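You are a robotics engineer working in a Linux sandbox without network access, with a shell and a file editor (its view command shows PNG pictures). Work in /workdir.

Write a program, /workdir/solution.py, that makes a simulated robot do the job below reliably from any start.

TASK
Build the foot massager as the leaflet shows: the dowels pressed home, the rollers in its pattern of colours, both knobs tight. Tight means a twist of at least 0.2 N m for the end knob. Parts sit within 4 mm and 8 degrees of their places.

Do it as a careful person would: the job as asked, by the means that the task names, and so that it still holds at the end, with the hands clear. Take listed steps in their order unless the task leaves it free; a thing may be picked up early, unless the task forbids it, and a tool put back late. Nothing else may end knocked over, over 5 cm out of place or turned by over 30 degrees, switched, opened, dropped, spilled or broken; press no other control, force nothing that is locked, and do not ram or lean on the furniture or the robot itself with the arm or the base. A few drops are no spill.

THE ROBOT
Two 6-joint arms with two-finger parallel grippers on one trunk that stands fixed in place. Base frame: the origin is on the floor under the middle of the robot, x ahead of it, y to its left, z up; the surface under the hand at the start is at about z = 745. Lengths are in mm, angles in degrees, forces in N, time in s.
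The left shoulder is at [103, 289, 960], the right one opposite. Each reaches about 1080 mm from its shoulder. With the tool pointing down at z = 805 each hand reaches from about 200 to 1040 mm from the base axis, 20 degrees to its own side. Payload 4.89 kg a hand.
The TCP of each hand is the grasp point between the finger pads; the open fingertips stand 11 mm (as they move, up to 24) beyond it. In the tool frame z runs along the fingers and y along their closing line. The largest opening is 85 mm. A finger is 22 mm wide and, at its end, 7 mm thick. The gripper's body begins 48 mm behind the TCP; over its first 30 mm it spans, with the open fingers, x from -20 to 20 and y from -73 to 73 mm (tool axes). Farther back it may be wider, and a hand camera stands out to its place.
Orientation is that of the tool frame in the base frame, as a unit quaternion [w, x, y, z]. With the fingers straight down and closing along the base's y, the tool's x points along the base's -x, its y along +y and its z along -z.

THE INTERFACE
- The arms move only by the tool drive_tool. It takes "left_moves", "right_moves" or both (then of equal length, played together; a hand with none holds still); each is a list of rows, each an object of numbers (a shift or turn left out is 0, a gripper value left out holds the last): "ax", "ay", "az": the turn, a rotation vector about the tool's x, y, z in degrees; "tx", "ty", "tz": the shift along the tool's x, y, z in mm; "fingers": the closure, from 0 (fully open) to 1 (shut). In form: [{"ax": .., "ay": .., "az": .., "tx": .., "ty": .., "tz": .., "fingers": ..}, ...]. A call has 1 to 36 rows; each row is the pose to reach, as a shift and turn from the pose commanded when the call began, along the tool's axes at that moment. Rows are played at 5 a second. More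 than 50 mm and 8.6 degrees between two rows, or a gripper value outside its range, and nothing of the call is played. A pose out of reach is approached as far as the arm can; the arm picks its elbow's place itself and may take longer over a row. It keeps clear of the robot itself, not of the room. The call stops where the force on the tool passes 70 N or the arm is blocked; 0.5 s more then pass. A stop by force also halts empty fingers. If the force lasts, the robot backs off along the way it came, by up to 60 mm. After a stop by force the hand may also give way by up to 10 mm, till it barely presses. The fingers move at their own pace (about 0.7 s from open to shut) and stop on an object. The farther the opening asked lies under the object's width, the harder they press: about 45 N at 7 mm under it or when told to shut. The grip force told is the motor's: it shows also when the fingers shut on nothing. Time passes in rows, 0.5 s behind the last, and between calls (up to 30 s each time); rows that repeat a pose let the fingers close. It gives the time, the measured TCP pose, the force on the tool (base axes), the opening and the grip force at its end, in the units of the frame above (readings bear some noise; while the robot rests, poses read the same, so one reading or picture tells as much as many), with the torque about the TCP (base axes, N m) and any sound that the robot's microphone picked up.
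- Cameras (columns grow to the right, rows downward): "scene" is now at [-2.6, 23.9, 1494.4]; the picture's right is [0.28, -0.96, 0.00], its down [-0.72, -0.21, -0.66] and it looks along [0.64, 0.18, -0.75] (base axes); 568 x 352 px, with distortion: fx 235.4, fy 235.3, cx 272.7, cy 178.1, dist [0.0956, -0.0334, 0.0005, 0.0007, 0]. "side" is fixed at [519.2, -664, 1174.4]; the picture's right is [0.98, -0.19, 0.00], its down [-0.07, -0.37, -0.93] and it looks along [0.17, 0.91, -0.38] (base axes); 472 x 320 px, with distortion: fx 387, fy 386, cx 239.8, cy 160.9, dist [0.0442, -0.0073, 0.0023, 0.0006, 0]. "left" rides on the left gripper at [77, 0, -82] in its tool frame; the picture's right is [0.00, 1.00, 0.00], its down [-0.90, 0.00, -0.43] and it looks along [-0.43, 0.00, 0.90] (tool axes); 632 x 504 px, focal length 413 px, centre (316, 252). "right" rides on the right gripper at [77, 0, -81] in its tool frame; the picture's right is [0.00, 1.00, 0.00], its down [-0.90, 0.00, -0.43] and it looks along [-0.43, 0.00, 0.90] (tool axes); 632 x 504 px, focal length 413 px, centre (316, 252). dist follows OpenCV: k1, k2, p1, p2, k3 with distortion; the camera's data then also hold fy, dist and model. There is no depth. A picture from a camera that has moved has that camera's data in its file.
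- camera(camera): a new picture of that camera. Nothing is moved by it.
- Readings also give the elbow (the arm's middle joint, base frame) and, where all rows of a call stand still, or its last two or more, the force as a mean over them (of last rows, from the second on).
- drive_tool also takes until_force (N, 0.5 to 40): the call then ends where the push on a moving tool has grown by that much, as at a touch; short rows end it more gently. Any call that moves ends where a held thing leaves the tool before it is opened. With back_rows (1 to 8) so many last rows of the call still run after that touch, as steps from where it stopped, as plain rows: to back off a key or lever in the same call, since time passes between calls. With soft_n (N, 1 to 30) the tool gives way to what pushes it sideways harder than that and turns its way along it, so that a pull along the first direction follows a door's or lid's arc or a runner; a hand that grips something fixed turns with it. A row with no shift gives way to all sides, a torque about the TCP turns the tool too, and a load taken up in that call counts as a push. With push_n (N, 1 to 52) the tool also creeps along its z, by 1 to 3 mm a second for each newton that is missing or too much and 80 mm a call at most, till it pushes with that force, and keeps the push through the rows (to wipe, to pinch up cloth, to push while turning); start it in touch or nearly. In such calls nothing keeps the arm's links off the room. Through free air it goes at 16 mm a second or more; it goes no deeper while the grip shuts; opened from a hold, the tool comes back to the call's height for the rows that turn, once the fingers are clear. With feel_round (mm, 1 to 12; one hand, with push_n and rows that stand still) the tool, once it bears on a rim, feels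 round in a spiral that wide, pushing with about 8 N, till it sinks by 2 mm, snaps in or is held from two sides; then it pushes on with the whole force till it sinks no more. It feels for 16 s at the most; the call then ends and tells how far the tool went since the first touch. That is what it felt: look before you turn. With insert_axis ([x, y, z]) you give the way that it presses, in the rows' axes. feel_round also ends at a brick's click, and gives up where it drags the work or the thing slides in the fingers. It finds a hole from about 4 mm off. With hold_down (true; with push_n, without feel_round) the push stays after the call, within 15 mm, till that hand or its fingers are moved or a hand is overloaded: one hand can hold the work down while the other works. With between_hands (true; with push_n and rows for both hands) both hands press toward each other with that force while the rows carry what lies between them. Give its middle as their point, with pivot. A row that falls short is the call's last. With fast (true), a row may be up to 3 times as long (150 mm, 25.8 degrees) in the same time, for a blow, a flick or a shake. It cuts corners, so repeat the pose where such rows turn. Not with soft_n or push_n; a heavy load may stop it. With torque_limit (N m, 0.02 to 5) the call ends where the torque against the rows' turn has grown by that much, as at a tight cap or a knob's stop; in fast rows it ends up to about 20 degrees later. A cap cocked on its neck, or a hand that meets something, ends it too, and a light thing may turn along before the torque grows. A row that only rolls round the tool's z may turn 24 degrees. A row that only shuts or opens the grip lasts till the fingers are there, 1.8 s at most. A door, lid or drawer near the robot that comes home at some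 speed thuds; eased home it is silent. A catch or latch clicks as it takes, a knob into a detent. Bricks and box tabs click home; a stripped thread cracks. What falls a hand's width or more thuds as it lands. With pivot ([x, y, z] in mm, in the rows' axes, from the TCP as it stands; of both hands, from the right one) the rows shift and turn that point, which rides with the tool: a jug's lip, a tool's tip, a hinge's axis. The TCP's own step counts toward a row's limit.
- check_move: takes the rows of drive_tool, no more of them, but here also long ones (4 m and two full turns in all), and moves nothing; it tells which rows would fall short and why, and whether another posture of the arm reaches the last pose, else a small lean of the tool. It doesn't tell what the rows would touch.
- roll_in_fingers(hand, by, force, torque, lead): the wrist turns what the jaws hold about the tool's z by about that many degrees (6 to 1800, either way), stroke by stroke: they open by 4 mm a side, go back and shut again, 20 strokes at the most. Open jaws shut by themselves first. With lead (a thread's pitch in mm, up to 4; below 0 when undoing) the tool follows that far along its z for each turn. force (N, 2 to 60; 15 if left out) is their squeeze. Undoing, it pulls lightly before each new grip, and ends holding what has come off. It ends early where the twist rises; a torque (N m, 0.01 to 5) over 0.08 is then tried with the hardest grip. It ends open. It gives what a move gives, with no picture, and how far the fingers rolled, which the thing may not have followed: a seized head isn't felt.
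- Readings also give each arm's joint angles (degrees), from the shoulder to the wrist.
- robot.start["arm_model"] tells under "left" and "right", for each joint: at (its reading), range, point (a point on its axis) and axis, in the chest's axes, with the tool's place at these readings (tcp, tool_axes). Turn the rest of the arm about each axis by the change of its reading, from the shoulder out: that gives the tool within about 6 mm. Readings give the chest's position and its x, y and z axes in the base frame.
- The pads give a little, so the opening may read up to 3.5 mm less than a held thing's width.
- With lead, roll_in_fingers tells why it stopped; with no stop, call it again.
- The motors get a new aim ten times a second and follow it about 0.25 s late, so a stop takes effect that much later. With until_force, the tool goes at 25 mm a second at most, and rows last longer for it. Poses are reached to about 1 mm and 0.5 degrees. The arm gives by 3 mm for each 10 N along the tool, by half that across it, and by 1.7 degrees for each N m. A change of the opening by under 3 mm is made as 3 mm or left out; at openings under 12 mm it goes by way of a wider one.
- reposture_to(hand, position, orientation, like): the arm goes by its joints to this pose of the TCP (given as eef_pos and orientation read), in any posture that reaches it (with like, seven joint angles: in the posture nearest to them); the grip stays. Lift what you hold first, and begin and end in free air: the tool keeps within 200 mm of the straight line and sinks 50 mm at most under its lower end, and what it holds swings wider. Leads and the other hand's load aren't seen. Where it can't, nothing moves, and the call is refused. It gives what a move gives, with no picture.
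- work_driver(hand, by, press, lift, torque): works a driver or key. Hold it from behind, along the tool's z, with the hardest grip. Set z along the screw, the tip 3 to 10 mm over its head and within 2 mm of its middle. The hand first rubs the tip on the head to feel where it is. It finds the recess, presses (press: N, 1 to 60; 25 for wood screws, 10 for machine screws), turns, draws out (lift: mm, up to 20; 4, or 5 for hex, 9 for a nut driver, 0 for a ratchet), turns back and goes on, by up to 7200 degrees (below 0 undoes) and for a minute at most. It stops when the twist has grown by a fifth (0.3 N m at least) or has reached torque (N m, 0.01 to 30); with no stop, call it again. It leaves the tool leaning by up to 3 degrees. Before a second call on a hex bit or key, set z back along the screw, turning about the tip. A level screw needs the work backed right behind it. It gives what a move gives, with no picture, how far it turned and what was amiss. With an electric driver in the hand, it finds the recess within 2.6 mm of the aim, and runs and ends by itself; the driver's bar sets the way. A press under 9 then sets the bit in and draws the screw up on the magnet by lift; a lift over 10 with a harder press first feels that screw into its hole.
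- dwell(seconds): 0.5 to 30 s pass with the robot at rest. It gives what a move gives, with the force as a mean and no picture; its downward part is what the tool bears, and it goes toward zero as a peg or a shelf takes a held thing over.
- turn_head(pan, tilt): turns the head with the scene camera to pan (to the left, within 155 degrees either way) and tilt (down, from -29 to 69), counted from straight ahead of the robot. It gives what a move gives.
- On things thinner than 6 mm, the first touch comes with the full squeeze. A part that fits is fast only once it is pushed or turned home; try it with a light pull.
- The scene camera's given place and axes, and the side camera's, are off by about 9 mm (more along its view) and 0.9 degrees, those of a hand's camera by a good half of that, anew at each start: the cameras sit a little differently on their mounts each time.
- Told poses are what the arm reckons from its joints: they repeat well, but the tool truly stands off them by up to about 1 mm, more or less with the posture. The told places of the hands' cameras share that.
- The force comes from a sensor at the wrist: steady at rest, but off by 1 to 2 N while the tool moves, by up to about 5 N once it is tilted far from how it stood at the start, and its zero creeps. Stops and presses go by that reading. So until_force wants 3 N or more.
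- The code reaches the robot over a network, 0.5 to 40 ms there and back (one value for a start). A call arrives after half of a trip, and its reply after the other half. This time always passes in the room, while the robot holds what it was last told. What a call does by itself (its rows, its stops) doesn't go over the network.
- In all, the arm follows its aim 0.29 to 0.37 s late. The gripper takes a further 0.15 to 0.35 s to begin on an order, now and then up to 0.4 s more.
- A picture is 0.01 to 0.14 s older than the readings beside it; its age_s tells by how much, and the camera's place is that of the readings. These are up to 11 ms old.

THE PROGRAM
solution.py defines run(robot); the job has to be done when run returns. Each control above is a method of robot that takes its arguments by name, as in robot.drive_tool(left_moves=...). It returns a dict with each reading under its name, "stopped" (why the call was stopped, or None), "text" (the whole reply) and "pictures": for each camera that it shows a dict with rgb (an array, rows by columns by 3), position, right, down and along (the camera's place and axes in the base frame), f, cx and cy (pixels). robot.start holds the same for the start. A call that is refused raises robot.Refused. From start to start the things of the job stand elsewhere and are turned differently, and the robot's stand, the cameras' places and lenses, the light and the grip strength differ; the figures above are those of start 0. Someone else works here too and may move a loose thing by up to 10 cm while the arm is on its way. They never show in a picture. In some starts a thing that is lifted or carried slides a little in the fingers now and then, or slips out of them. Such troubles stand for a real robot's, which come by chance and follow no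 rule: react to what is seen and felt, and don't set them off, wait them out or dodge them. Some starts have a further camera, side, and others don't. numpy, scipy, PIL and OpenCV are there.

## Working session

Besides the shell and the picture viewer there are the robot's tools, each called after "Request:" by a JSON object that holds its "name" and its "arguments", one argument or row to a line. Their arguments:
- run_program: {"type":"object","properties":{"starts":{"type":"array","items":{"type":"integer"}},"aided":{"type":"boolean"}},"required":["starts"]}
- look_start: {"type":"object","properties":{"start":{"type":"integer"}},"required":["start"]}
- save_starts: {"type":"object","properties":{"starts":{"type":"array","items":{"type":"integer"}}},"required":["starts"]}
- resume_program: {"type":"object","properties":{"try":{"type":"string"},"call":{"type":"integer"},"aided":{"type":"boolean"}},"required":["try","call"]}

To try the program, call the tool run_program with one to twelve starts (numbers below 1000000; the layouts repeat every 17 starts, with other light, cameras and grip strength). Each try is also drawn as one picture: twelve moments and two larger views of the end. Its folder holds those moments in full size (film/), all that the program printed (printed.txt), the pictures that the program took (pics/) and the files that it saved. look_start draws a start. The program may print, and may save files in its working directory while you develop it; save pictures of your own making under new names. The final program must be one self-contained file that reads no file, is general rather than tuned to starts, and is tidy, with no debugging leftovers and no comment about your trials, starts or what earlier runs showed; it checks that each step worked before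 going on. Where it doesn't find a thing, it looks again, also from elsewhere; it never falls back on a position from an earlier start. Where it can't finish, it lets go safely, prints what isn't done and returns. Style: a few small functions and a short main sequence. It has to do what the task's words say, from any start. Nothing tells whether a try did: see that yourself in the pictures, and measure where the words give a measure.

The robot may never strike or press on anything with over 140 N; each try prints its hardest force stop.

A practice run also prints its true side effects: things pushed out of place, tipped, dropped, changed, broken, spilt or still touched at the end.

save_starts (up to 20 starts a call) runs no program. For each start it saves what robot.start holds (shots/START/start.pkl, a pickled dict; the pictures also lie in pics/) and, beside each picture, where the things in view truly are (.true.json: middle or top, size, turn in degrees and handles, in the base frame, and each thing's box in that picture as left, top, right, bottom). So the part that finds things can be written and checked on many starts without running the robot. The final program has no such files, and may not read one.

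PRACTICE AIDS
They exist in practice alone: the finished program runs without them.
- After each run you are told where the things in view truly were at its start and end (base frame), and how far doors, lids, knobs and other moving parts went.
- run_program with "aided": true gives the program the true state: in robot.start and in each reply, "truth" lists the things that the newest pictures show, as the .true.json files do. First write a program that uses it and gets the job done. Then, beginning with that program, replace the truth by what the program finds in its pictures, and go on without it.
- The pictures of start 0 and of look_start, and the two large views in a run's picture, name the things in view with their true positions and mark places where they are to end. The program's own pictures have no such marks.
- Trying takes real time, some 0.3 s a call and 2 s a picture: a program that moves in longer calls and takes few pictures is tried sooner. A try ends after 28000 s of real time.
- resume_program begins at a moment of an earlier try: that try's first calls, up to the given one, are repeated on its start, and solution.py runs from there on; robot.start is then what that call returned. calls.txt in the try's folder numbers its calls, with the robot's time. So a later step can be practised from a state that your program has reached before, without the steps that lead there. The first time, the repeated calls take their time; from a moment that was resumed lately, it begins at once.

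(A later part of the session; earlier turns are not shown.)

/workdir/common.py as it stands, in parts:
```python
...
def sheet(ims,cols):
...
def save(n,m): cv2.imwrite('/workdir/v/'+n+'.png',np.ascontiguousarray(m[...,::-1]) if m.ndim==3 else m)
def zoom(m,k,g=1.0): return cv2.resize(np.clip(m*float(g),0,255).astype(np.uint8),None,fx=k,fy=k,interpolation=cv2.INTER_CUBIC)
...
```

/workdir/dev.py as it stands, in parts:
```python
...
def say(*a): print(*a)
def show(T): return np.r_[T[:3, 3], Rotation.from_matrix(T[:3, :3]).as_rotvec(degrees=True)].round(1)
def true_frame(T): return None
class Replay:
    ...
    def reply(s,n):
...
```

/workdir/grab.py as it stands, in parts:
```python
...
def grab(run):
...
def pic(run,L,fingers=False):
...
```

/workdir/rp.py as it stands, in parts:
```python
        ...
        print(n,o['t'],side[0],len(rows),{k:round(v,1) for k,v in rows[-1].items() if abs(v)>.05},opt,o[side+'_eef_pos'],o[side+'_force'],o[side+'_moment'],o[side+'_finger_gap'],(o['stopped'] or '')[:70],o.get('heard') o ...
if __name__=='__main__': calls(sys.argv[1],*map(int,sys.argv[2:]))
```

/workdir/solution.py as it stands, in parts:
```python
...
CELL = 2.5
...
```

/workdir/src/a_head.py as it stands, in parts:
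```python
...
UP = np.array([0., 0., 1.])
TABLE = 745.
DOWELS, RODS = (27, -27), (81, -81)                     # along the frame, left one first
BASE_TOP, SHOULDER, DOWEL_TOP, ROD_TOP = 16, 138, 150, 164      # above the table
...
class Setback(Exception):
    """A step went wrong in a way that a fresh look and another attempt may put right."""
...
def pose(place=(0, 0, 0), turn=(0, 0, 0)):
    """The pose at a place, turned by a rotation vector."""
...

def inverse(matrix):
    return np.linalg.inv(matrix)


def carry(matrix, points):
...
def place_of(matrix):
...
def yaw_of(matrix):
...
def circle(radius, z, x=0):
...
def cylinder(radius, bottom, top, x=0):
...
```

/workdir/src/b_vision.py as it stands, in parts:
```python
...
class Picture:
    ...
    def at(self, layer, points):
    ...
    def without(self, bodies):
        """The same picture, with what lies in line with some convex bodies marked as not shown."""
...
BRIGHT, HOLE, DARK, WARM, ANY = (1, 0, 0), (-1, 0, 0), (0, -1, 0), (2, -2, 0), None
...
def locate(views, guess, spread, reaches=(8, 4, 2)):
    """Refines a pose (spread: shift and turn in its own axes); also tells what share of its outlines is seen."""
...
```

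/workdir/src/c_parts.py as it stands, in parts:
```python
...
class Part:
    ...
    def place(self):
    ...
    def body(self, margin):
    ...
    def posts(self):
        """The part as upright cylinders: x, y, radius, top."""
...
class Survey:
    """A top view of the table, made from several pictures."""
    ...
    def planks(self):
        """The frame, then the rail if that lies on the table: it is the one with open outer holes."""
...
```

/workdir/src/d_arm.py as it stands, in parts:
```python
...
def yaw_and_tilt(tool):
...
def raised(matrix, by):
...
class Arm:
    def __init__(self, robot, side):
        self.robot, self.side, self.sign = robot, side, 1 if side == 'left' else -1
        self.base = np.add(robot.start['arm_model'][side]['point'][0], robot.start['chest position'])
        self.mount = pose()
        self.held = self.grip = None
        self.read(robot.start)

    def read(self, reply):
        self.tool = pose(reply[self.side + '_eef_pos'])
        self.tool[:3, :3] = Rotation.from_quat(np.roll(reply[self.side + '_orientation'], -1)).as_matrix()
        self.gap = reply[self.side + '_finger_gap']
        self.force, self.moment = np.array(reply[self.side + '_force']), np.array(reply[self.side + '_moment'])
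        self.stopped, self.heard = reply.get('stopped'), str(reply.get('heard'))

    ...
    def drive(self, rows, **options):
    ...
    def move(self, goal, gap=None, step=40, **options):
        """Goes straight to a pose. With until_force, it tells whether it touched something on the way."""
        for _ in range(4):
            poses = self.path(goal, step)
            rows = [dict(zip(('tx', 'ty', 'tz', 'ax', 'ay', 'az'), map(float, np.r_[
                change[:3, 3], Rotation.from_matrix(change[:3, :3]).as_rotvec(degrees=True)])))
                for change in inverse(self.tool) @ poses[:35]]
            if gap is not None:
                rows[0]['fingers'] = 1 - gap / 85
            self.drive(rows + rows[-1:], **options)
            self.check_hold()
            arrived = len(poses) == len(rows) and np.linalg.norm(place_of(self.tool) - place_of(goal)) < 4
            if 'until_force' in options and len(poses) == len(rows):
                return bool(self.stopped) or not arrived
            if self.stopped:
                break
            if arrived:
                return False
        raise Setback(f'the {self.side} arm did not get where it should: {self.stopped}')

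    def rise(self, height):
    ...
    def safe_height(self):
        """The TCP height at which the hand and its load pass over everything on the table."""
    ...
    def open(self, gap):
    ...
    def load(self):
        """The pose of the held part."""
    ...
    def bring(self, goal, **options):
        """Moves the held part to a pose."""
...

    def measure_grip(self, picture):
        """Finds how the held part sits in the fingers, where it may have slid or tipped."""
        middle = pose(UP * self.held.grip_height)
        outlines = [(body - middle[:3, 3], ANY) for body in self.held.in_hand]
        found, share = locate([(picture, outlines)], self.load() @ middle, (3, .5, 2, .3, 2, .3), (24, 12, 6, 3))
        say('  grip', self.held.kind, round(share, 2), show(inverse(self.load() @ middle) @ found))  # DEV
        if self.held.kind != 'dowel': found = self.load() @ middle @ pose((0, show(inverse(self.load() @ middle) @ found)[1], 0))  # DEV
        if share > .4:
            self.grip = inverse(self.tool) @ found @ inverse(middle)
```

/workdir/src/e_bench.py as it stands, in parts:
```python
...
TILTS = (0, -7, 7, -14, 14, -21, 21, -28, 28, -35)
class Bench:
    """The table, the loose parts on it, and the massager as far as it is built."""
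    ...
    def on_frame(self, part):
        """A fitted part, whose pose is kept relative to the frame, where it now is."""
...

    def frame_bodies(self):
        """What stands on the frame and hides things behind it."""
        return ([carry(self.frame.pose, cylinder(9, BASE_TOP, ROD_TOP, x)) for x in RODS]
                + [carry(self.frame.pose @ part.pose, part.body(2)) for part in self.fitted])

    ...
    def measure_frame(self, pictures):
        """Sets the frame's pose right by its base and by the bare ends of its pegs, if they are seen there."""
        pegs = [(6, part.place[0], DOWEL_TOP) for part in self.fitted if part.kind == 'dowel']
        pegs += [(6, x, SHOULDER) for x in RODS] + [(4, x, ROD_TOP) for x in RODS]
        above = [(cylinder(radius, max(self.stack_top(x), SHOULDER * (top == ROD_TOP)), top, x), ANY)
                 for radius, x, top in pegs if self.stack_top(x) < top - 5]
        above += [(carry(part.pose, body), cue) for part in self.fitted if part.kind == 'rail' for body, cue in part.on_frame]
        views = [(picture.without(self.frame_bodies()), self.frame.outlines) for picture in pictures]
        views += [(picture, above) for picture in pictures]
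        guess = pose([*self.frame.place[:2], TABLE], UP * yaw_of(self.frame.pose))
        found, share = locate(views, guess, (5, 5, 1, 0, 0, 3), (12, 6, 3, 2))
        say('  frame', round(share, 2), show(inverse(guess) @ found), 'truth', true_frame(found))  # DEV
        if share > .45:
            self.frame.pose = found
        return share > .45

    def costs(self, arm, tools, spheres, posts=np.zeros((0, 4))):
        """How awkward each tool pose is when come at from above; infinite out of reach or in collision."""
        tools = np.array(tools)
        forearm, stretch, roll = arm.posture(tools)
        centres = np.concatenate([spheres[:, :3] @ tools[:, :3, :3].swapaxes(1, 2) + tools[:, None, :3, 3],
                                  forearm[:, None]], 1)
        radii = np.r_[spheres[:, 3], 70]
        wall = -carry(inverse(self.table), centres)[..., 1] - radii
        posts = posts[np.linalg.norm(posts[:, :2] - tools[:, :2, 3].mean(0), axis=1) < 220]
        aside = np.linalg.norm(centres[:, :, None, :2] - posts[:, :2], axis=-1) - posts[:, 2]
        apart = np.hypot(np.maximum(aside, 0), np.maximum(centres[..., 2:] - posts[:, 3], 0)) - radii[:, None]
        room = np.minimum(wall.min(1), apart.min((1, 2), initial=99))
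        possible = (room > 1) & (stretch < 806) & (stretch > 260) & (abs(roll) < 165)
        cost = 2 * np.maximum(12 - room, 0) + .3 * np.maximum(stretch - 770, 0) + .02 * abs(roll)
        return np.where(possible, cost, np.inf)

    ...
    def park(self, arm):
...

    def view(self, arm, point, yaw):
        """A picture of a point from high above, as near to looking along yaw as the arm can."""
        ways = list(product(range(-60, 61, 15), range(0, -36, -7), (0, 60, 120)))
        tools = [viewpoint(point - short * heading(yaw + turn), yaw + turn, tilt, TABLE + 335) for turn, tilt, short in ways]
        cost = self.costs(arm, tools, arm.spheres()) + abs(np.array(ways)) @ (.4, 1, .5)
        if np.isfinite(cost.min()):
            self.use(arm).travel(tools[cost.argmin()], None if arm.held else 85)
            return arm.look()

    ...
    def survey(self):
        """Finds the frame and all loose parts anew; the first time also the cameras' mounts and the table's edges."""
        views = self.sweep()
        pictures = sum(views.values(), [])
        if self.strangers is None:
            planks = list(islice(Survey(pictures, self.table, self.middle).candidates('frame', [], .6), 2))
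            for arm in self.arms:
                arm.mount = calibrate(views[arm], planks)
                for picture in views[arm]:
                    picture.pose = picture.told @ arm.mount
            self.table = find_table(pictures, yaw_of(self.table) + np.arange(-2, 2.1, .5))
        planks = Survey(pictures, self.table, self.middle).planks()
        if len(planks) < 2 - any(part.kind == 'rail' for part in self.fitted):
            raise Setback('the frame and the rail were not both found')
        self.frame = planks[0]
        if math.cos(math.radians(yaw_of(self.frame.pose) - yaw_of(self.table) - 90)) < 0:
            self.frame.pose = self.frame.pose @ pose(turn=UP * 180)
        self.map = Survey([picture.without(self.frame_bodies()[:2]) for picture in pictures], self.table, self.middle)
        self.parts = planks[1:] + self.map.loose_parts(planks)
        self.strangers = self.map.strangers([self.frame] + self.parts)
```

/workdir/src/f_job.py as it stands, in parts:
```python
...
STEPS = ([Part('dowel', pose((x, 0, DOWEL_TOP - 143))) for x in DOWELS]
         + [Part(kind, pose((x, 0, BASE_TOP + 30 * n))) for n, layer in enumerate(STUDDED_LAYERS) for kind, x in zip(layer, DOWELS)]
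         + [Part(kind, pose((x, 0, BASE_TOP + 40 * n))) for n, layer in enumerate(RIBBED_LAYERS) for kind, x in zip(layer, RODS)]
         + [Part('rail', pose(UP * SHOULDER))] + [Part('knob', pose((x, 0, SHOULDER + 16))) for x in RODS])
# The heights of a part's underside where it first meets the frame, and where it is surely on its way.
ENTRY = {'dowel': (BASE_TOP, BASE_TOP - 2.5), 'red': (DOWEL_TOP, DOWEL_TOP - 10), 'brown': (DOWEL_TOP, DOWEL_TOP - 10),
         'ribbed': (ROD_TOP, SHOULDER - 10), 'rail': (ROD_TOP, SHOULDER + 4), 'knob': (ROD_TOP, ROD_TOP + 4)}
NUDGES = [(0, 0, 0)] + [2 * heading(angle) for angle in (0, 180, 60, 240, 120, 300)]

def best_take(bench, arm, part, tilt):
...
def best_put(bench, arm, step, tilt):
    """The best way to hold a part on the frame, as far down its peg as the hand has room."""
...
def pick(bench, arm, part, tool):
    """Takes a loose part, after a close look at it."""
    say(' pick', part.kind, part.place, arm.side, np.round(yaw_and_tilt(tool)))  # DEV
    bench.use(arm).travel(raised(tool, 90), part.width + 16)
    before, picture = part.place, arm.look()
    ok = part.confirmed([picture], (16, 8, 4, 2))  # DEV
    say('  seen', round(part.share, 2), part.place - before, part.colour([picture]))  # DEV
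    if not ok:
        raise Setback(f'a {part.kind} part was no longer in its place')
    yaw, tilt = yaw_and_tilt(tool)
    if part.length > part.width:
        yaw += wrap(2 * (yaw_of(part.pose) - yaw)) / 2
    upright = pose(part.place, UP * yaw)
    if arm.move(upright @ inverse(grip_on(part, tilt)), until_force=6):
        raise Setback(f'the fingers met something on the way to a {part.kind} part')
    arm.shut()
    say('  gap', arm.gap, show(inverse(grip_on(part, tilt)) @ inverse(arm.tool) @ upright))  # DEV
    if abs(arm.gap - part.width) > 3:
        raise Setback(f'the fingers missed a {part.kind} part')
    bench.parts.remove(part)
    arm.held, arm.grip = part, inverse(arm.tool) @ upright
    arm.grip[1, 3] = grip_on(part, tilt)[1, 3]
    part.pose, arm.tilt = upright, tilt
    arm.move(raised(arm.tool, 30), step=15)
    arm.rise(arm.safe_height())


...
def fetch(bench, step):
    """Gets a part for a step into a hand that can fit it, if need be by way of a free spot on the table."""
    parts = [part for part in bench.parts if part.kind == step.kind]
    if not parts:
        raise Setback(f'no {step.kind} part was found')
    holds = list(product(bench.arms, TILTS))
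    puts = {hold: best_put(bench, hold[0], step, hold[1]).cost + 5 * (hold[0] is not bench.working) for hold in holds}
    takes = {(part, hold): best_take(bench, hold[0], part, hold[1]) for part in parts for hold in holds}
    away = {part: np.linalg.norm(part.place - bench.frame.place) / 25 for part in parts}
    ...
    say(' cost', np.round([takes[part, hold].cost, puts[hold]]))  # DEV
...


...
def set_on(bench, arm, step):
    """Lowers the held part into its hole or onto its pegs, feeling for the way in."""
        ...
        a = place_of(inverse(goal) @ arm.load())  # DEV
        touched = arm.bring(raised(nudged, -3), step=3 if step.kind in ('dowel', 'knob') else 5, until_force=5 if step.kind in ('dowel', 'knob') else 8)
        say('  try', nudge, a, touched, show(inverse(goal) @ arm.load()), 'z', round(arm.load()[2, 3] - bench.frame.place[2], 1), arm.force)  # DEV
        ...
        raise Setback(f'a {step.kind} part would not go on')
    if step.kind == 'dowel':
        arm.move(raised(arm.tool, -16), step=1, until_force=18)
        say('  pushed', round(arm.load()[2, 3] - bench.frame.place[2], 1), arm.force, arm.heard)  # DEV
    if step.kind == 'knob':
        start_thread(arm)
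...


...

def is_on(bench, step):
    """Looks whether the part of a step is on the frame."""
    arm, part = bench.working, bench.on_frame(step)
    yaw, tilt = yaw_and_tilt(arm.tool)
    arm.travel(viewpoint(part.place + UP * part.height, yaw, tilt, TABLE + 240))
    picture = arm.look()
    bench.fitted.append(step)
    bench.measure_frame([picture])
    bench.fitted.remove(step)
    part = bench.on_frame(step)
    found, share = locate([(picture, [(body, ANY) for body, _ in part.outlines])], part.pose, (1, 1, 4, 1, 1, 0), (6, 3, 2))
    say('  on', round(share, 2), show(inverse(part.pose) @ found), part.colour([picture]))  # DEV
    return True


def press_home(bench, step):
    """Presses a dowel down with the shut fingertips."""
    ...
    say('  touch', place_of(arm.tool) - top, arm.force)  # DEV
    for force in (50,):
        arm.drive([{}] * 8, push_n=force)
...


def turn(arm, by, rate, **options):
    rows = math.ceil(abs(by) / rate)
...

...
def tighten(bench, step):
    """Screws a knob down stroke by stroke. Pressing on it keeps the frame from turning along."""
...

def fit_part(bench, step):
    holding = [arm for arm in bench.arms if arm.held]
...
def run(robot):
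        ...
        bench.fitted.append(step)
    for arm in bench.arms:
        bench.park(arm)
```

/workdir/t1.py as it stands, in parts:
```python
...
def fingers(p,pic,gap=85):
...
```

```bash
cd /workdir && python3 - <<'E'
s=open('src/d_arm.py').read()
old=s[s.index("    def measure_grip(self"):]
s=s.replace(old,'''    def measure_grip(self, picture):
        """Finds how the held part sits in the fingers. A slide that is within the picture's error counts half."""
        middle = pose(UP * self.held.grip_height)
        outlines = [(body - place_of(middle), cue) for body, cue in self.held.in_hand]
        found, share = locate([(picture, outlines)], self.load() @ middle, (3, 1, 3, .3, 3, .3), (24, 12, 6, 3))
        change = change_of(inverse(self.load() @ middle) @ found)
        say('  grip', self.held.kind, round(share, 2), change.round(1))  # DEV
        if math.hypot(*change[::2]) < 4:
            change[::2] /= 2
        if share > .5:
            self.grip = self.grip @ middle @ pose(change[:3], change[3:]) @ inverse(middle)


''')
s=s.replace('''map(float, np.r_[
                change[:3, 3], Rotation.from_matrix(change[:3, :3]).as_rotvec(degrees=True)])))
                for change in inverse(self.tool) @ poses[:35]]''','''change_of(shift).tolist()))
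                    for shift in inverse(self.tool) @ poses[:35]]''')
s=s.replace("self.stopped, self.heard = reply.get('stopped'), str(reply.get('heard'))","self.stopped = reply.get('stopped')\n        self.heard += str(reply.get('heard') or '')")
s=s.replace("self.held = self.grip = None\n","self.held = self.grip = self.tilt = None\n        self.heard = ''\n")
open('src/d_arm.py','w').write(s)
s=open('src/a_head.py').read()
s=s.replace('''def inverse(matrix):''','''def change_of(matrix):
    """The shift and the rotation vector of a pose."""
    return np.r_[matrix[:3, 3], Rotation.from_matrix(matrix[:3, :3]).as_rotvec(degrees=True)]


def inverse(matrix):''')
open('src/a_head.py','w').write(s)

s=open('src/e_bench.py').read()
s=s.replace("def view(self, arm, point, yaw):","def view(self, arm, point, yaw, height=TABLE + 335):").replace("yaw + turn, tilt, TABLE + 335)","yaw + turn, tilt, height)")
s=s.replace("        self.frame = planks[0]\n","        self.frame = planks[0]\n")
s=s.replace('''        self.map = Survey(''','''        self.measure_frame([picture for picture in pictures if picture.at(picture.shown, [self.frame.place]).all()])
        self.map = Survey(''')
open('src/e_bench.py','w').write(s)

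s=open('src/f_job.py').read()
s=s.replace("'dowel': (BASE_TOP, BASE_TOP - 2.5)","'dowel': (BASE_TOP, BASE_TOP - 3.5)")
s=s.replace("part.pose, arm.tilt = upright, tilt","part.pose, arm.tilt = upright, round(tilt)")
s=s.replace('''    parts = [part for part in bench.parts if part.kind == step.kind]
''','''    for arm in bench.arms:
        if arm.held:
            return arm
    parts = [part for part in bench.parts if part.kind == step.kind]
''')
s=s.replace("touched = arm.bring(raised(nudged, -3), step=3 if step.kind in ('dowel', 'knob') else 5, until_force=5 if step.kind in ('dowel', 'knob') else 8)",
"touched = arm.bring(raised(nudged, -3), step=FEEL[step.kind][0], until_force=FEEL[step.kind][1])")
s=s.replace("NUDGES =","FEEL = {'dowel': (1.5, 14), 'knob': (2, 5), 'rail': (2, 10), 'red': (5, 9), 'brown': (5, 9), 'ribbed': (4, 10)}\nNUDGES =")
s=s.replace('''    if step.kind == 'dowel':
        arm.move(raised(arm.tool, -16), step=1, until_force=18)
        say('  pushed', round(arm.load()[2, 3] - bench.frame.place[2], 1), arm.force, arm.heard)  # DEV
''','')
old=s[s.index("def is_on("):s.index("def press_home")]
s=s.replace(old,'''def is_on(bench, step):
    """Looks whether the part of a step is on the frame."""
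    top = bench.on_frame(step).place + UP * step.height
    views = (bench.view(arm, top, yaw_and_tilt(arm.tool)[0], TABLE + 240)
             for arm in sorted(bench.arms, key=lambda arm: arm is not bench.working))
    picture = next(filter(None, views), None)
    if not picture or not bench.measure_frame([picture], [step]) and not bench.measure_frame([picture]):
        raise Setback('the frame was not seen in its place')
    spread = {'dowel': (1, 1, 2, 1, 1, 0), 'knob': (1, 1, 4, 0, 0, 0)}.get(step.kind, (1, 1, 1, 0, 0, 0))
    found, share = locate([(picture, step.on_frame)], bench.on_frame(step).pose, spread, (12, 6, 2) if step.kind == 'knob' else (4, 2))
    say('  on', round(share, 2), show(inverse(bench.on_frame(step).pose) @ found))  # DEV
    return share > .55


''')
old=s[s.index("    for force in (50,):"):s.index("def turn(arm")]
s=s.replace(old,'''    arm.drive([{}] * 8, push_n=50)
    proud = arm.tool[2, 3] - top[2]
    say('  press', place_of(arm.tool) - top, arm.force, arm.heard)  # DEV
    arm.rise(arm.safe_height())
    if proud > 2.3 and not any('snap' in hand.heard for hand in bench.arms):
        raise Setback('a dowel did not go home')


''')
old=s[s.index("def fit_part("):]
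s=s.replace(old,'''def clear_hands(bench):
    for arm in bench.arms:
        if not arm.held and arm.gap < 75:
            arm.open(min(arm.gap + 12, 85))
        arm.rise(arm.safe_height())


def do_step(bench, step):
    """Fits a part and makes it fast. After a setback it takes stock of the table and tries again."""
    for arm in bench.arms:
        arm.heard = ''
    for attempt in range(6):
        try:
            if attempt:
                clear_hands(bench)
            if attempt or not bench.frame:
                bench.survey()
                say('  survey', dict(__import__('collections').Counter(p.kind for p in bench.parts)))  # DEV
            if not attempt or any(arm.held for arm in bench.arms) or not is_on(bench, step):
                set_on(bench, fetch(bench, step), step)
                if not is_on(bench, step):
                    raise Setback(f'a {step.kind} part did not stay in its place')
            if step.kind == 'dowel':
                press_home(bench, step)
            if step.kind == 'knob':
                tighten(bench, step)
            bench.fitted.append(step)
            return True
        except Setback as setback:
            say('SETBACK', len(bench.robot.calls), setback)  # DEV
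            if attempt == 2: break  # DEV
    return False


def run(robot):
    bench = Bench(robot)
    for step in STEPS:
        say('STEP', step.kind, step.place, 'call', len(robot.calls), 't', robot.t)  # DEV
        if not do_step(bench, step):
            print('Not done:', ', '.join(step.kind for step in STEPS[len(bench.fitted):]))
            break
    for arm in bench.arms:
        bench.park(arm)
''')
open('src/f_job.py','w').write(s)

s=open('src/e_bench.py').read()
old=s[s.index("    def frame_bodies(self)"):s.index("    def costs(self")]
s=s.replace(old,'''    def frame_bodies(self, fitted=()):
        """What stands on the frame and hides things behind it."""
        return ([carry(self.frame.pose, cylinder(9, BASE_TOP, ROD_TOP, x)) for x in RODS]
                + [carry(self.frame.pose @ part.pose, part.body(2)) for part in fitted])

    def measure_frame(self, pictures, added=()):
        """Sets the frame's pose right by its base, its bare pegs and its rail, if they are seen there."""
        fitted = self.fitted + list(added)
        pegs = [(6, part.place[0], 0, DOWEL_TOP) for part in fitted if part.kind == 'dowel']
        pegs += [(radius, x, bottom, top) for x in RODS for radius, bottom, top in ((6, 0, SHOULDER), (4, SHOULDER, ROD_TOP))]
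        above = [(carry(part.pose, body), cue) for part in fitted if part.kind == 'rail' for body, cue in part.on_frame]
        for radius, x, bottom, top in pegs:
            covered = max([bottom, BASE_TOP] + [part.place[2] + part.height for part in fitted
                                                if part.kind != 'dowel' and abs(part.place[0] - x) < part.length / 2])
            if covered < top - 5:
                above.append((peg(radius, covered - 1, top, radius / 4, x), ANY))
        views = [(picture.without(self.frame_bodies(fitted)), self.frame.outlines) for picture in pictures]
        views += [(picture, above) for picture in pictures]
        guess = pose([*self.frame.place[:2], TABLE], UP * yaw_of(self.frame.pose))
        found, share = locate(views, guess, (5, 5, .7, 0, 0, 3), (12, 6, 3, 2))
        say('  frame', round(share, 2), show(inverse(guess) @ found)[[0, 1, 2, 5]], 'truth', true_frame(found))  # DEV
        if share > .5:
            self.frame.pose = found
        return share > .5

''').replace("self.frame_bodies()[:2]","self.frame_bodies()")
open('src/e_bench.py','w').write(s)
E
./mk.sh devlog.py; cat > t17.py <<'E'
from dev import *
for k in (12,16):
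    r=Replay(f'010_start{k}/'); b=Bench(r); b.survey(); print('start',k,b.frame.place,place_of(b.table),yaw_of(b.table))
    b.parts=[p for p in b.parts if p.kind in('knob','stand')]; b.fitted=STEPS[:17]
    for p in b.parts:
        if p.kind=='knob':
            print(p.place,carry(inverse(b.table),p.place))
            for arm in b.arms: print('  ',arm.side,np.array([best_take(b,arm,p,t).cost for t in TILTS]).round())
    for arm in b.arms: print(arm.side,[best_put(b,arm,s,0).cost for s in STEPS[17:]])
E
python3 t17.py
```

```text
1054 solution.py
  frame 0.96 [ 0.1  0.1  0.4 -0.1] truth None
start 12 [716.23 129.27 745.38] [582.5 582.5 745. ] 0.0
[635.49 -47.29 745.  ] [  52.99 -629.79    0.  ]
   left [ 0.  4.  4.  7.  7. 11. 11. 14. 16. 18.]
   right [ 0.  4.  4.  7.  7. 11. 11. 14. 15. 18.]
[860.81 404.52 745.  ] [ 278.31 -177.98    0.  ]
   left [inf  6.  6.  8. 10. 11. 14. 14. 18. 18.]
   right [inf inf inf inf inf inf inf inf inf inf]
left [np.float64(12.015317767240703), np.float64(11.95911989767049)]
right [np.float64(inf), np.float64(11.935437914796992)]
  frame 0.89 [-0.4 -0.5 -1.3  0. ] truth None
start 16 [508.79 107.71 743.7 ] [322.45 580.34 745.  ] 0.5
[604.89  63.41 745.  ] [ 277.92 -519.37    0.  ]
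   left [ 8.  8. 14. 11.  8. 15. 11. 18. 14. 22.]
   right [ 7.  7. 12. 11.  8. 14. 11. 17. 15. 22.]
[725.7  153.76 745.  ] [ 399.52 -430.08    0.  ]
   left [inf 23. inf  7. inf 11. 25. 14. 19. 18.]
   right [inf 29. inf  8. inf 11. 35. 14. 19. 18.]
left [np.float64(12.203622654539213), np.float64(12.135139658574698)]
right [np.float64(11.999395482235709), np.float64(12.191714961988072)]
```

```bash
cd /workdir && cat > t18.py <<'E'
from dev import *
say=lambda *a:None
ims=[]
def mapim(b):
    S=b.map; im=np.zeros(S.seen.shape+(3,),'f4'); n=np.zeros(S.seen.shape,'f4')
    st=np.array([np.dstack([p.at(p.rgb[...,c].copy(),S.points) for c in range(3)]) for p in S.pictures]); ok=np.array([p.at(p.shown,S.points)>.99 for p in S.pictures])
    st[~ok]=np.nan
    import warnings; warnings.simplefilter('ignore')
    im=zoom(np.nan_to_num(np.nanmedian(st,0)),2,1.2)
    o=S.points[0,0]; ex=S.points[1,0]-o; ey=S.points[0,1]-o
    def uv(p): d=np.r_[p[:2],745]-o; return (int(d@ey/(ey@ey)*2),int(d@ex/(ex@ex)*2))
    for x,y,r,t in b.strangers: cv2.circle(im,uv([x,y]),2,(255,int(255-(t-745)*.9),0),-1)
    for p in b.parts+[b.frame]:
        for q in p.posts(): cv2.circle(im,uv(q),int(q[2]/CELL*2),(0,255,255),1)
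        cv2.putText(im,p.kind[:3],uv(p.place),0,.4,(255,255,255))
    return im[::-1,::-1]
if __name__=='__main__':
  for k in (12,16):
    r=Replay(f'010_start{k}/'); b=Bench(r); b.survey(); ims.append(mapim(b))
  save('a',sheet(ims,2))
E
python3 t18.py
```

```text
  frame 0.96 [ 0.1  0.1  0.4 -0.1] truth None
  frame 0.89 [-0.4 -0.5 -1.3  0. ] truth None
```

View /workdir/v/a.png

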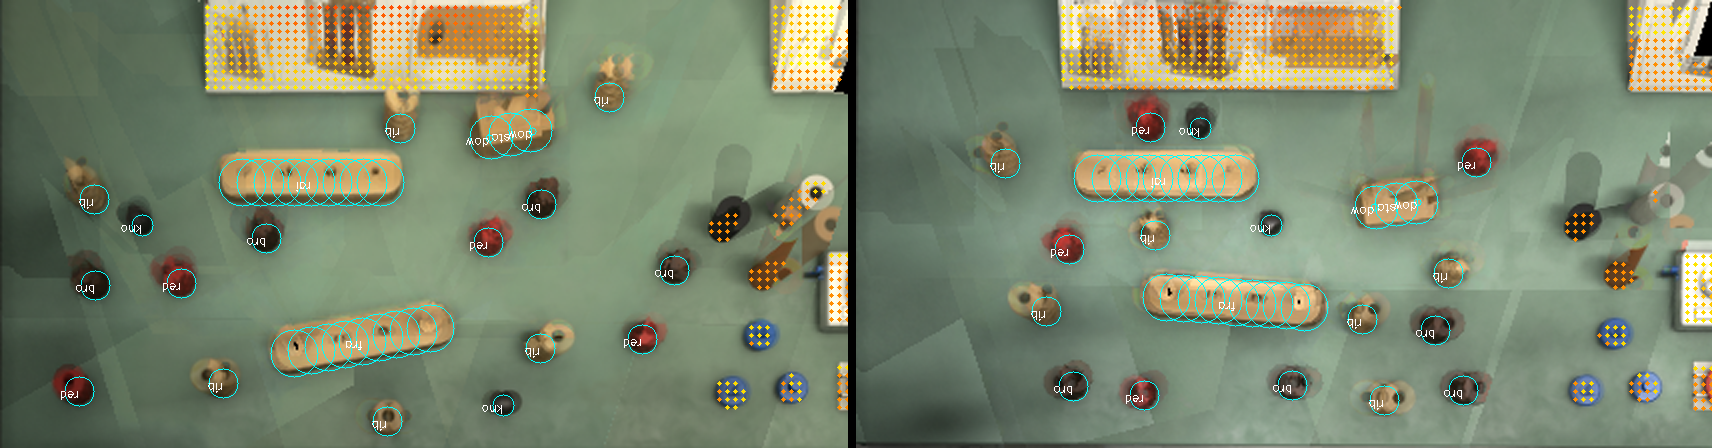

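Request:
{"name": "run_program", "arguments": {
  "starts": [1,12,16,9],
  "aided": true
}}

```text
start 1: the program ran to its end; ended at 874 s after 495 calls; force stops 0; side effects: none; picture: runs/016_start1/film.png
truly, at the start (base frame, mm): massager frame middle [673.0, -333.0, 827.0], turned -135.0 degrees; ribbed roller middle [501.0, -399.0, 765.0], turned 156.0 degrees; ribbed roller middle [991.0, -174.0, 765.0], turned -24.0 degrees; ribbed roller middle [748.0, -352.0, 765.0], turned 35.0 degrees; brown studded roller middle [908.0, -102.0, 760.0], turned 21.0 degrees; red studded roller middle [753.0, -174.0, 760.0], turned -93.0 degrees; brown studded roller middle [573.0, -239.0, 760.0], turned -79.0 degrees; red studded roller middle [552.0, -500.0, 760.0], turned 59.0 degrees; red studded roller middle [822.0, -297.0, 760.0], turned -31.0 degrees; brown studded roller middle [382.0, -511.0, 760.0], turned -164.0 degrees; red studded roller middle [351.0, -594.0, 760.0], turned -101.0 degrees; brown studded roller middle [658.0, -224.0, 760.0], turned 32.0 degrees; ribbed roller middle [904.0, -208.0, 765.0], turned 129.0 degrees; ribbed roller middle [395.0, -431.0, 765.0], turned -30.0 degrees; ribbed roller middle [489.0, -617.0, 765.0], turned -35.0 degrees; side rail middle [911.0, -345.0, 753.0], turned -140.0 degrees
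truly, at the end (base frame, mm): massager frame middle [677.0, -335.0, 827.0], turned -136.0 degrees; ribbed roller middle [734.0, -278.0, 781.0], turned 180.0 degrees; ribbed roller middle [619.0, -392.0, 861.0], turned -24.0 degrees; ribbed roller middle [619.0, -392.0, 821.0], turned -59.0 degrees; brown studded roller middle [658.0, -355.0, 866.0], turned 23.0 degrees; red studded roller middle [696.0, -316.0, 806.0], turned -98.0 degrees; brown studded roller middle [658.0, -354.0, 806.0], turned -69.0 degrees; red studded roller middle [658.0, -354.0, 836.0], turned 105.0 degrees; red studded roller middle [658.0, -354.0, 776.0], turned -42.0 degrees; brown studded roller middle [696.0, -316.0, 836.0], turned -88.0 degrees; red studded roller middle [696.0, -316.0, 866.0], turned -39.0 degrees; brown studded roller middle [696.0, -316.0, 776.0], turned 35.0 degrees; ribbed roller middle [734.0, -278.0, 821.0], turned 125.0 degrees; ribbed roller middle [735.0, -279.0, 861.0], turned 15.0 degrees; ribbed roller middle [619.0, -392.0, 781.0], turned 36.0 degrees; side rail middle [677.0, -335.0, 891.0], turned -135.0 degrees

start 12: the program ran to its end; ended at 780 s after 479 calls; force stops 0; side effects: fm rail is still touched; picture: runs/016_start12/film.png
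truly, at the start (base frame, mm): massager frame middle [717.0, 131.0, 827.0], turned 100.0 degrees; ribbed roller middle [663.0, 306.0, 765.0], turned -21.0 degrees; ribbed roller middle [617.0, 100.0, 765.0], turned -138.0 degrees; ribbed roller middle [982.0, 84.0, 765.0], turned -82.0 degrees; brown studded roller middle [845.0, 252.0, 760.0], turned -94.0 degrees; red studded roller middle [655.0, 486.0, 760.0], turned 140.0 degrees; brown studded roller middle [887.0, -93.0, 760.0], turned -141.0 degrees; red studded roller middle [839.0, -27.0, 760.0], turned -86.0 degrees; red studded roller middle [789.0, 358.0, 760.0], turned -13.0 degrees; brown studded roller middle [805.0, -260.0, 760.0], turned -97.0 degrees; red studded roller middle [718.0, -220.0, 760.0], turned -5.0 degrees; brown studded roller middle [786.0, 466.0, 760.0], turned -8.0 degrees; ribbed roller middle [895.0, 468.0, 765.0], turned 42.0 degrees; ribbed roller middle [707.0, -92.0, 765.0], turned -33.0 degrees; ribbed roller middle [1021.0, -178.0, 765.0], turned 38.0 degrees; side rail middle [915.0, 195.0, 753.0], turned -90.0 degrees
truly, at the end (base frame, mm): massager frame middle [715.0, 128.0, 827.0], turned 100.0 degrees; ribbed roller middle [729.0, 49.0, 781.0], turned -61.0 degrees; ribbed roller middle [701.0, 208.0, 781.0], turned -180.0 degrees; ribbed roller middle [729.0, 48.0, 821.0], turned -1.0 degrees; brown studded roller middle [710.0, 155.0, 776.0], turned -134.0 degrees; red studded roller middle [709.0, 155.0, 866.0], turned 27.0 degrees; brown studded roller middle [709.0, 155.0, 836.0], turned -103.0 degrees; red studded roller middle [720.0, 101.0, 836.0], turned -35.0 degrees; red studded roller middle [720.0, 101.0, 776.0], turned -49.0 degrees; brown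 studded roller middle [720.0, 102.0, 806.0], turned -50.0 degrees; red studded roller middle [710.0, 155.0, 806.0], turned 46.0 degrees; brown studded roller middle [719.0, 101.0, 866.0], turned 17.0 degrees; ribbed roller middle [701.0, 209.0, 861.0], turned -84.0 degrees; ribbed roller middle [701.0, 208.0, 821.0], turned -54.0 degrees; ribbed roller middle [729.0, 49.0, 861.0], turned 89.0 degrees; side rail middle [399.0, 361.0, 1075.0], turned 170.0 degrees
Not done: rail, knob, knob

start 16: the program ran to its end; ended at 411 s after 277 calls; force stops 0; side effects: none; picture: runs/016_start16/film.png
truly, at the start (base frame, mm): massager frame middle [510.0, 108.0, 827.0], turned -94.0 degrees; ribbed roller middle [498.0, 345.0, 765.0], turned -91.0 degrees; ribbed roller middle [682.0, 397.0, 765.0], turned 122.0 degrees; ribbed roller middle [388.0, -80.0, 765.0], turned -173.0 degrees; brown studded roller middle [407.0, 36.0, 760.0], turned -35.0 degrees; red studded roller middle [576.0, 316.0, 760.0], turned 154.0 degrees; brown studded roller middle [402.0, -179.0, 760.0], turned 179.0 degrees; red studded roller middle [687.0, -192.0, 760.0], turned 9.0 degrees; red studded roller middle [728.0, 216.0, 760.0], turned 92.0 degrees; brown studded roller middle [476.0, -143.0, 760.0], turned -178.0 degrees; red studded roller middle [393.0, 221.0, 760.0], turned -110.0 degrees; brown studded roller middle [404.0, 309.0, 760.0], turned -135.0 degrees; ribbed roller middle [594.0, 209.0, 765.0], turned -137.0 degrees; ribbed roller middle [489.0, -52.0, 765.0], turned 8.0 degrees; ribbed roller middle [548.0, -158.0, 765.0], turned -48.0 degrees; side rail middle [665.0, 195.0, 753.0], turned -90.0 degrees
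truly, at the end (base frame, mm): massager frame middle [510.0, 108.0, 827.0], turned -94.0 degrees; ribbed roller middle [498.0, 345.0, 765.0], turned -91.0 degrees; ribbed roller middle [682.0, 397.0, 765.0], turned 122.0 degrees; ribbed roller middle [388.0, -80.0, 765.0], turned -173.0 degrees; brown studded roller middle [512.0, 135.0, 776.0], turned -27.0 degrees; red studded roller middle [576.0, 316.0, 760.0], turned 154.0 degrees; brown studded roller middle [402.0, -179.0, 760.0], turned 179.0 degrees; red studded roller middle [513.0, 134.0, 806.0], turned 26.0 degrees; red studded roller middle [728.0, 216.0, 760.0], turned 92.0 degrees; brown studded roller middle [476.0, -143.0, 760.0], turned -178.0 degrees; red studded roller middle [509.0, 81.0, 776.0], turned -115.0 degrees; brown studded roller middle [404.0, 309.0, 760.0], turned -135.0 degrees; ribbed roller middle [594.0, 209.0, 765.0], turned -137.0 degrees; ribbed roller middle [489.0, -52.0, 765.0], turned 8.0 degrees; ribbed roller middle [548.0, -158.0, 765.0], turned -48.0 degrees; side rail middle [665.0, 195.0, 753.0], turned -90.0 degrees
Not done: brown, brown, red, red, brown, ribbed, ribbed, ribbed, ribbed, ribbed, ribbed, rail, knob, knob

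start 9: the program ran to its end; ended at 711 s after 437 calls; force stops 0; side effects: fm rail is still touched; fm roller0 does not stay where it was left; fm roller5 does not stay where it was left; fm roller6 does not stay where it was left; fm roller11 does not stay where it was left; fm dowel1 does not stay where it was left; picture: runs/016_start9/film.png
truly, at the start (base frame, mm): massager frame middle [619.0, 179.0, 827.0], turned -92.0 degrees; ribbed roller middle [663.0, 476.0, 765.0], turned -124.0 degrees; ribbed roller middle [575.0, 495.0, 765.0], turned 174.0 degrees; ribbed roller middle [621.0, -167.0, 765.0], turned 1.0 degrees; brown studded roller middle [533.0, 387.0, 760.0], turned 101.0 degrees; red studded roller middle [463.0, 182.0, 760.0], turned -150.0 degrees; brown studded roller middle [643.0, -16.0, 760.0], turned -114.0 degrees; red studded roller middle [518.0, -131.0, 760.0], turned 14.0 degrees; red studded roller middle [727.0, 412.0, 760.0], turned -11.0 degrees; brown studded roller middle [670.0, -95.0, 760.0], turned 110.0 degrees; red studded roller middle [493.0, -23.0, 760.0], turned 88.0 degrees; brown studded roller middle [628.0, 355.0, 760.0], turned 32.0 degrees; ribbed roller middle [537.0, 141.0, 765.0], turned 113.0 degrees; ribbed roller middle [730.0, -224.0, 765.0], turned 136.0 degrees; ribbed roller middle [513.0, 55.0, 765.0], turned 57.0 degrees; side rail middle [775.0, 207.0, 753.0], turned 74.0 degrees
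truly, at the end (base frame, mm): massager frame middle [403.0, 359.0, 989.0], turned -10.0 degrees; ribbed roller middle [320.0, 373.0, 1014.0], turned 166.0 degrees; ribbed roller middle [479.0, 347.0, 1031.0], turned 119.0 degrees; ribbed roller middle [325.0, 373.0, 975.0], turned 53.0 degrees; brown studded roller middle [426.0, 356.0, 1030.0], turned 106.0 degrees; red studded roller middle [435.0, 354.0, 941.0], turned -70.0 degrees; brown studded roller middle [382.0, 363.0, 935.0], turned -12.0 degrees; red studded roller middle [428.0, 355.0, 1000.0], turned 79.0 degrees; red studded roller middle [372.0, 364.0, 1025.0], turned -50.0 degrees; brown studded roller middle [431.0, 355.0, 971.0], turned -141.0 degrees; red studded roller middle [379.0, 363.0, 965.0], turned -179.0 degrees; brown studded roller middle [375.0, 364.0, 995.0], turned 67.0 degrees; ribbed roller middle [487.0, 345.0, 951.0], turned -175.0 degrees; ribbed roller middle [483.0, 346.0, 991.0], turned -89.0 degrees; ribbed roller middle [329.0, 372.0, 935.0], turned 104.0 degrees; side rail middle [396.0, 361.0, 1085.0], turned -10.0 degrees
Not done: rail, knob, knob
```

```bash
cd /workdir; for d in runs/016_*; do echo $d; grep -c try $d/log.txt; grep 'SETBACK\|relay\|Error\|!' $d/log.txt | cut -c1-160; grep STEP $d/log.txt | tail -1; done
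```

```text
runs/016_start1
20
   ! 52 74 drive_tool snap 
   ! 78 114 drive_tool snap 
   ! 421 707 drive_tool None stopped in row 12 (right hand): the torque grew by the amount asked; the commanded pose is now the measured one
   ! 427 715 drive_tool None stopped in row 3 (right hand): the torque grew by the amount asked; the commanded pose is now the measured one
   ! 485 858 drive_tool None stopped in row 12 (right hand): the torque grew by the amount asked; the commanded pose is now the measured one
   ! 491 866 drive_tool None stopped in row 3 (right hand): the torque grew by the amount asked; the commanded pose is now the measured one
STEP knob [-81.   0. 154.] call 429 t 717.9
runs/016_start12
23
   ! 54 85 drive_tool snap 
   ! 84 136 drive_tool snap 
   ! 130 221 drive_tool None stopped in row 4 (right hand): the held thing left the tool; the commanded pose is now the measured one
SETBACK 130 a red part slipped out of the fingers
SETBACK 424 a rail part would not go on
SETBACK 451 the frame and the rail were not both found
SETBACK 477 the frame and the rail were not both found
STEP rail [  0.   0. 138.] call 373 t 630.2
runs/016_start16
5
   ! 53 78 drive_tool snap 
   ! 81 122 drive_tool snap 
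SETBACK 104 the right arm did not get where it should: None
SETBACK 138 the fingers missed a red part
SETBACK 209 the right arm did not get where it should: None
SETBACK 242 the right arm did not get where it should: None
SETBACK 275 the right arm did not get where it should: None
STEP brown [-27.   0.  46.] call 205 t 309.1
runs/016_start9
23
   ! 53 79 drive_tool snap 
   ! 79 122 drive_tool snap 
SETBACK 383 a rail part would not go on
SETBACK 409 the frame and the rail were not both found
SETBACK 435 the frame and the rail were not both found
STEP rail [  0.   0. 138.] call 335 t 567.6
```

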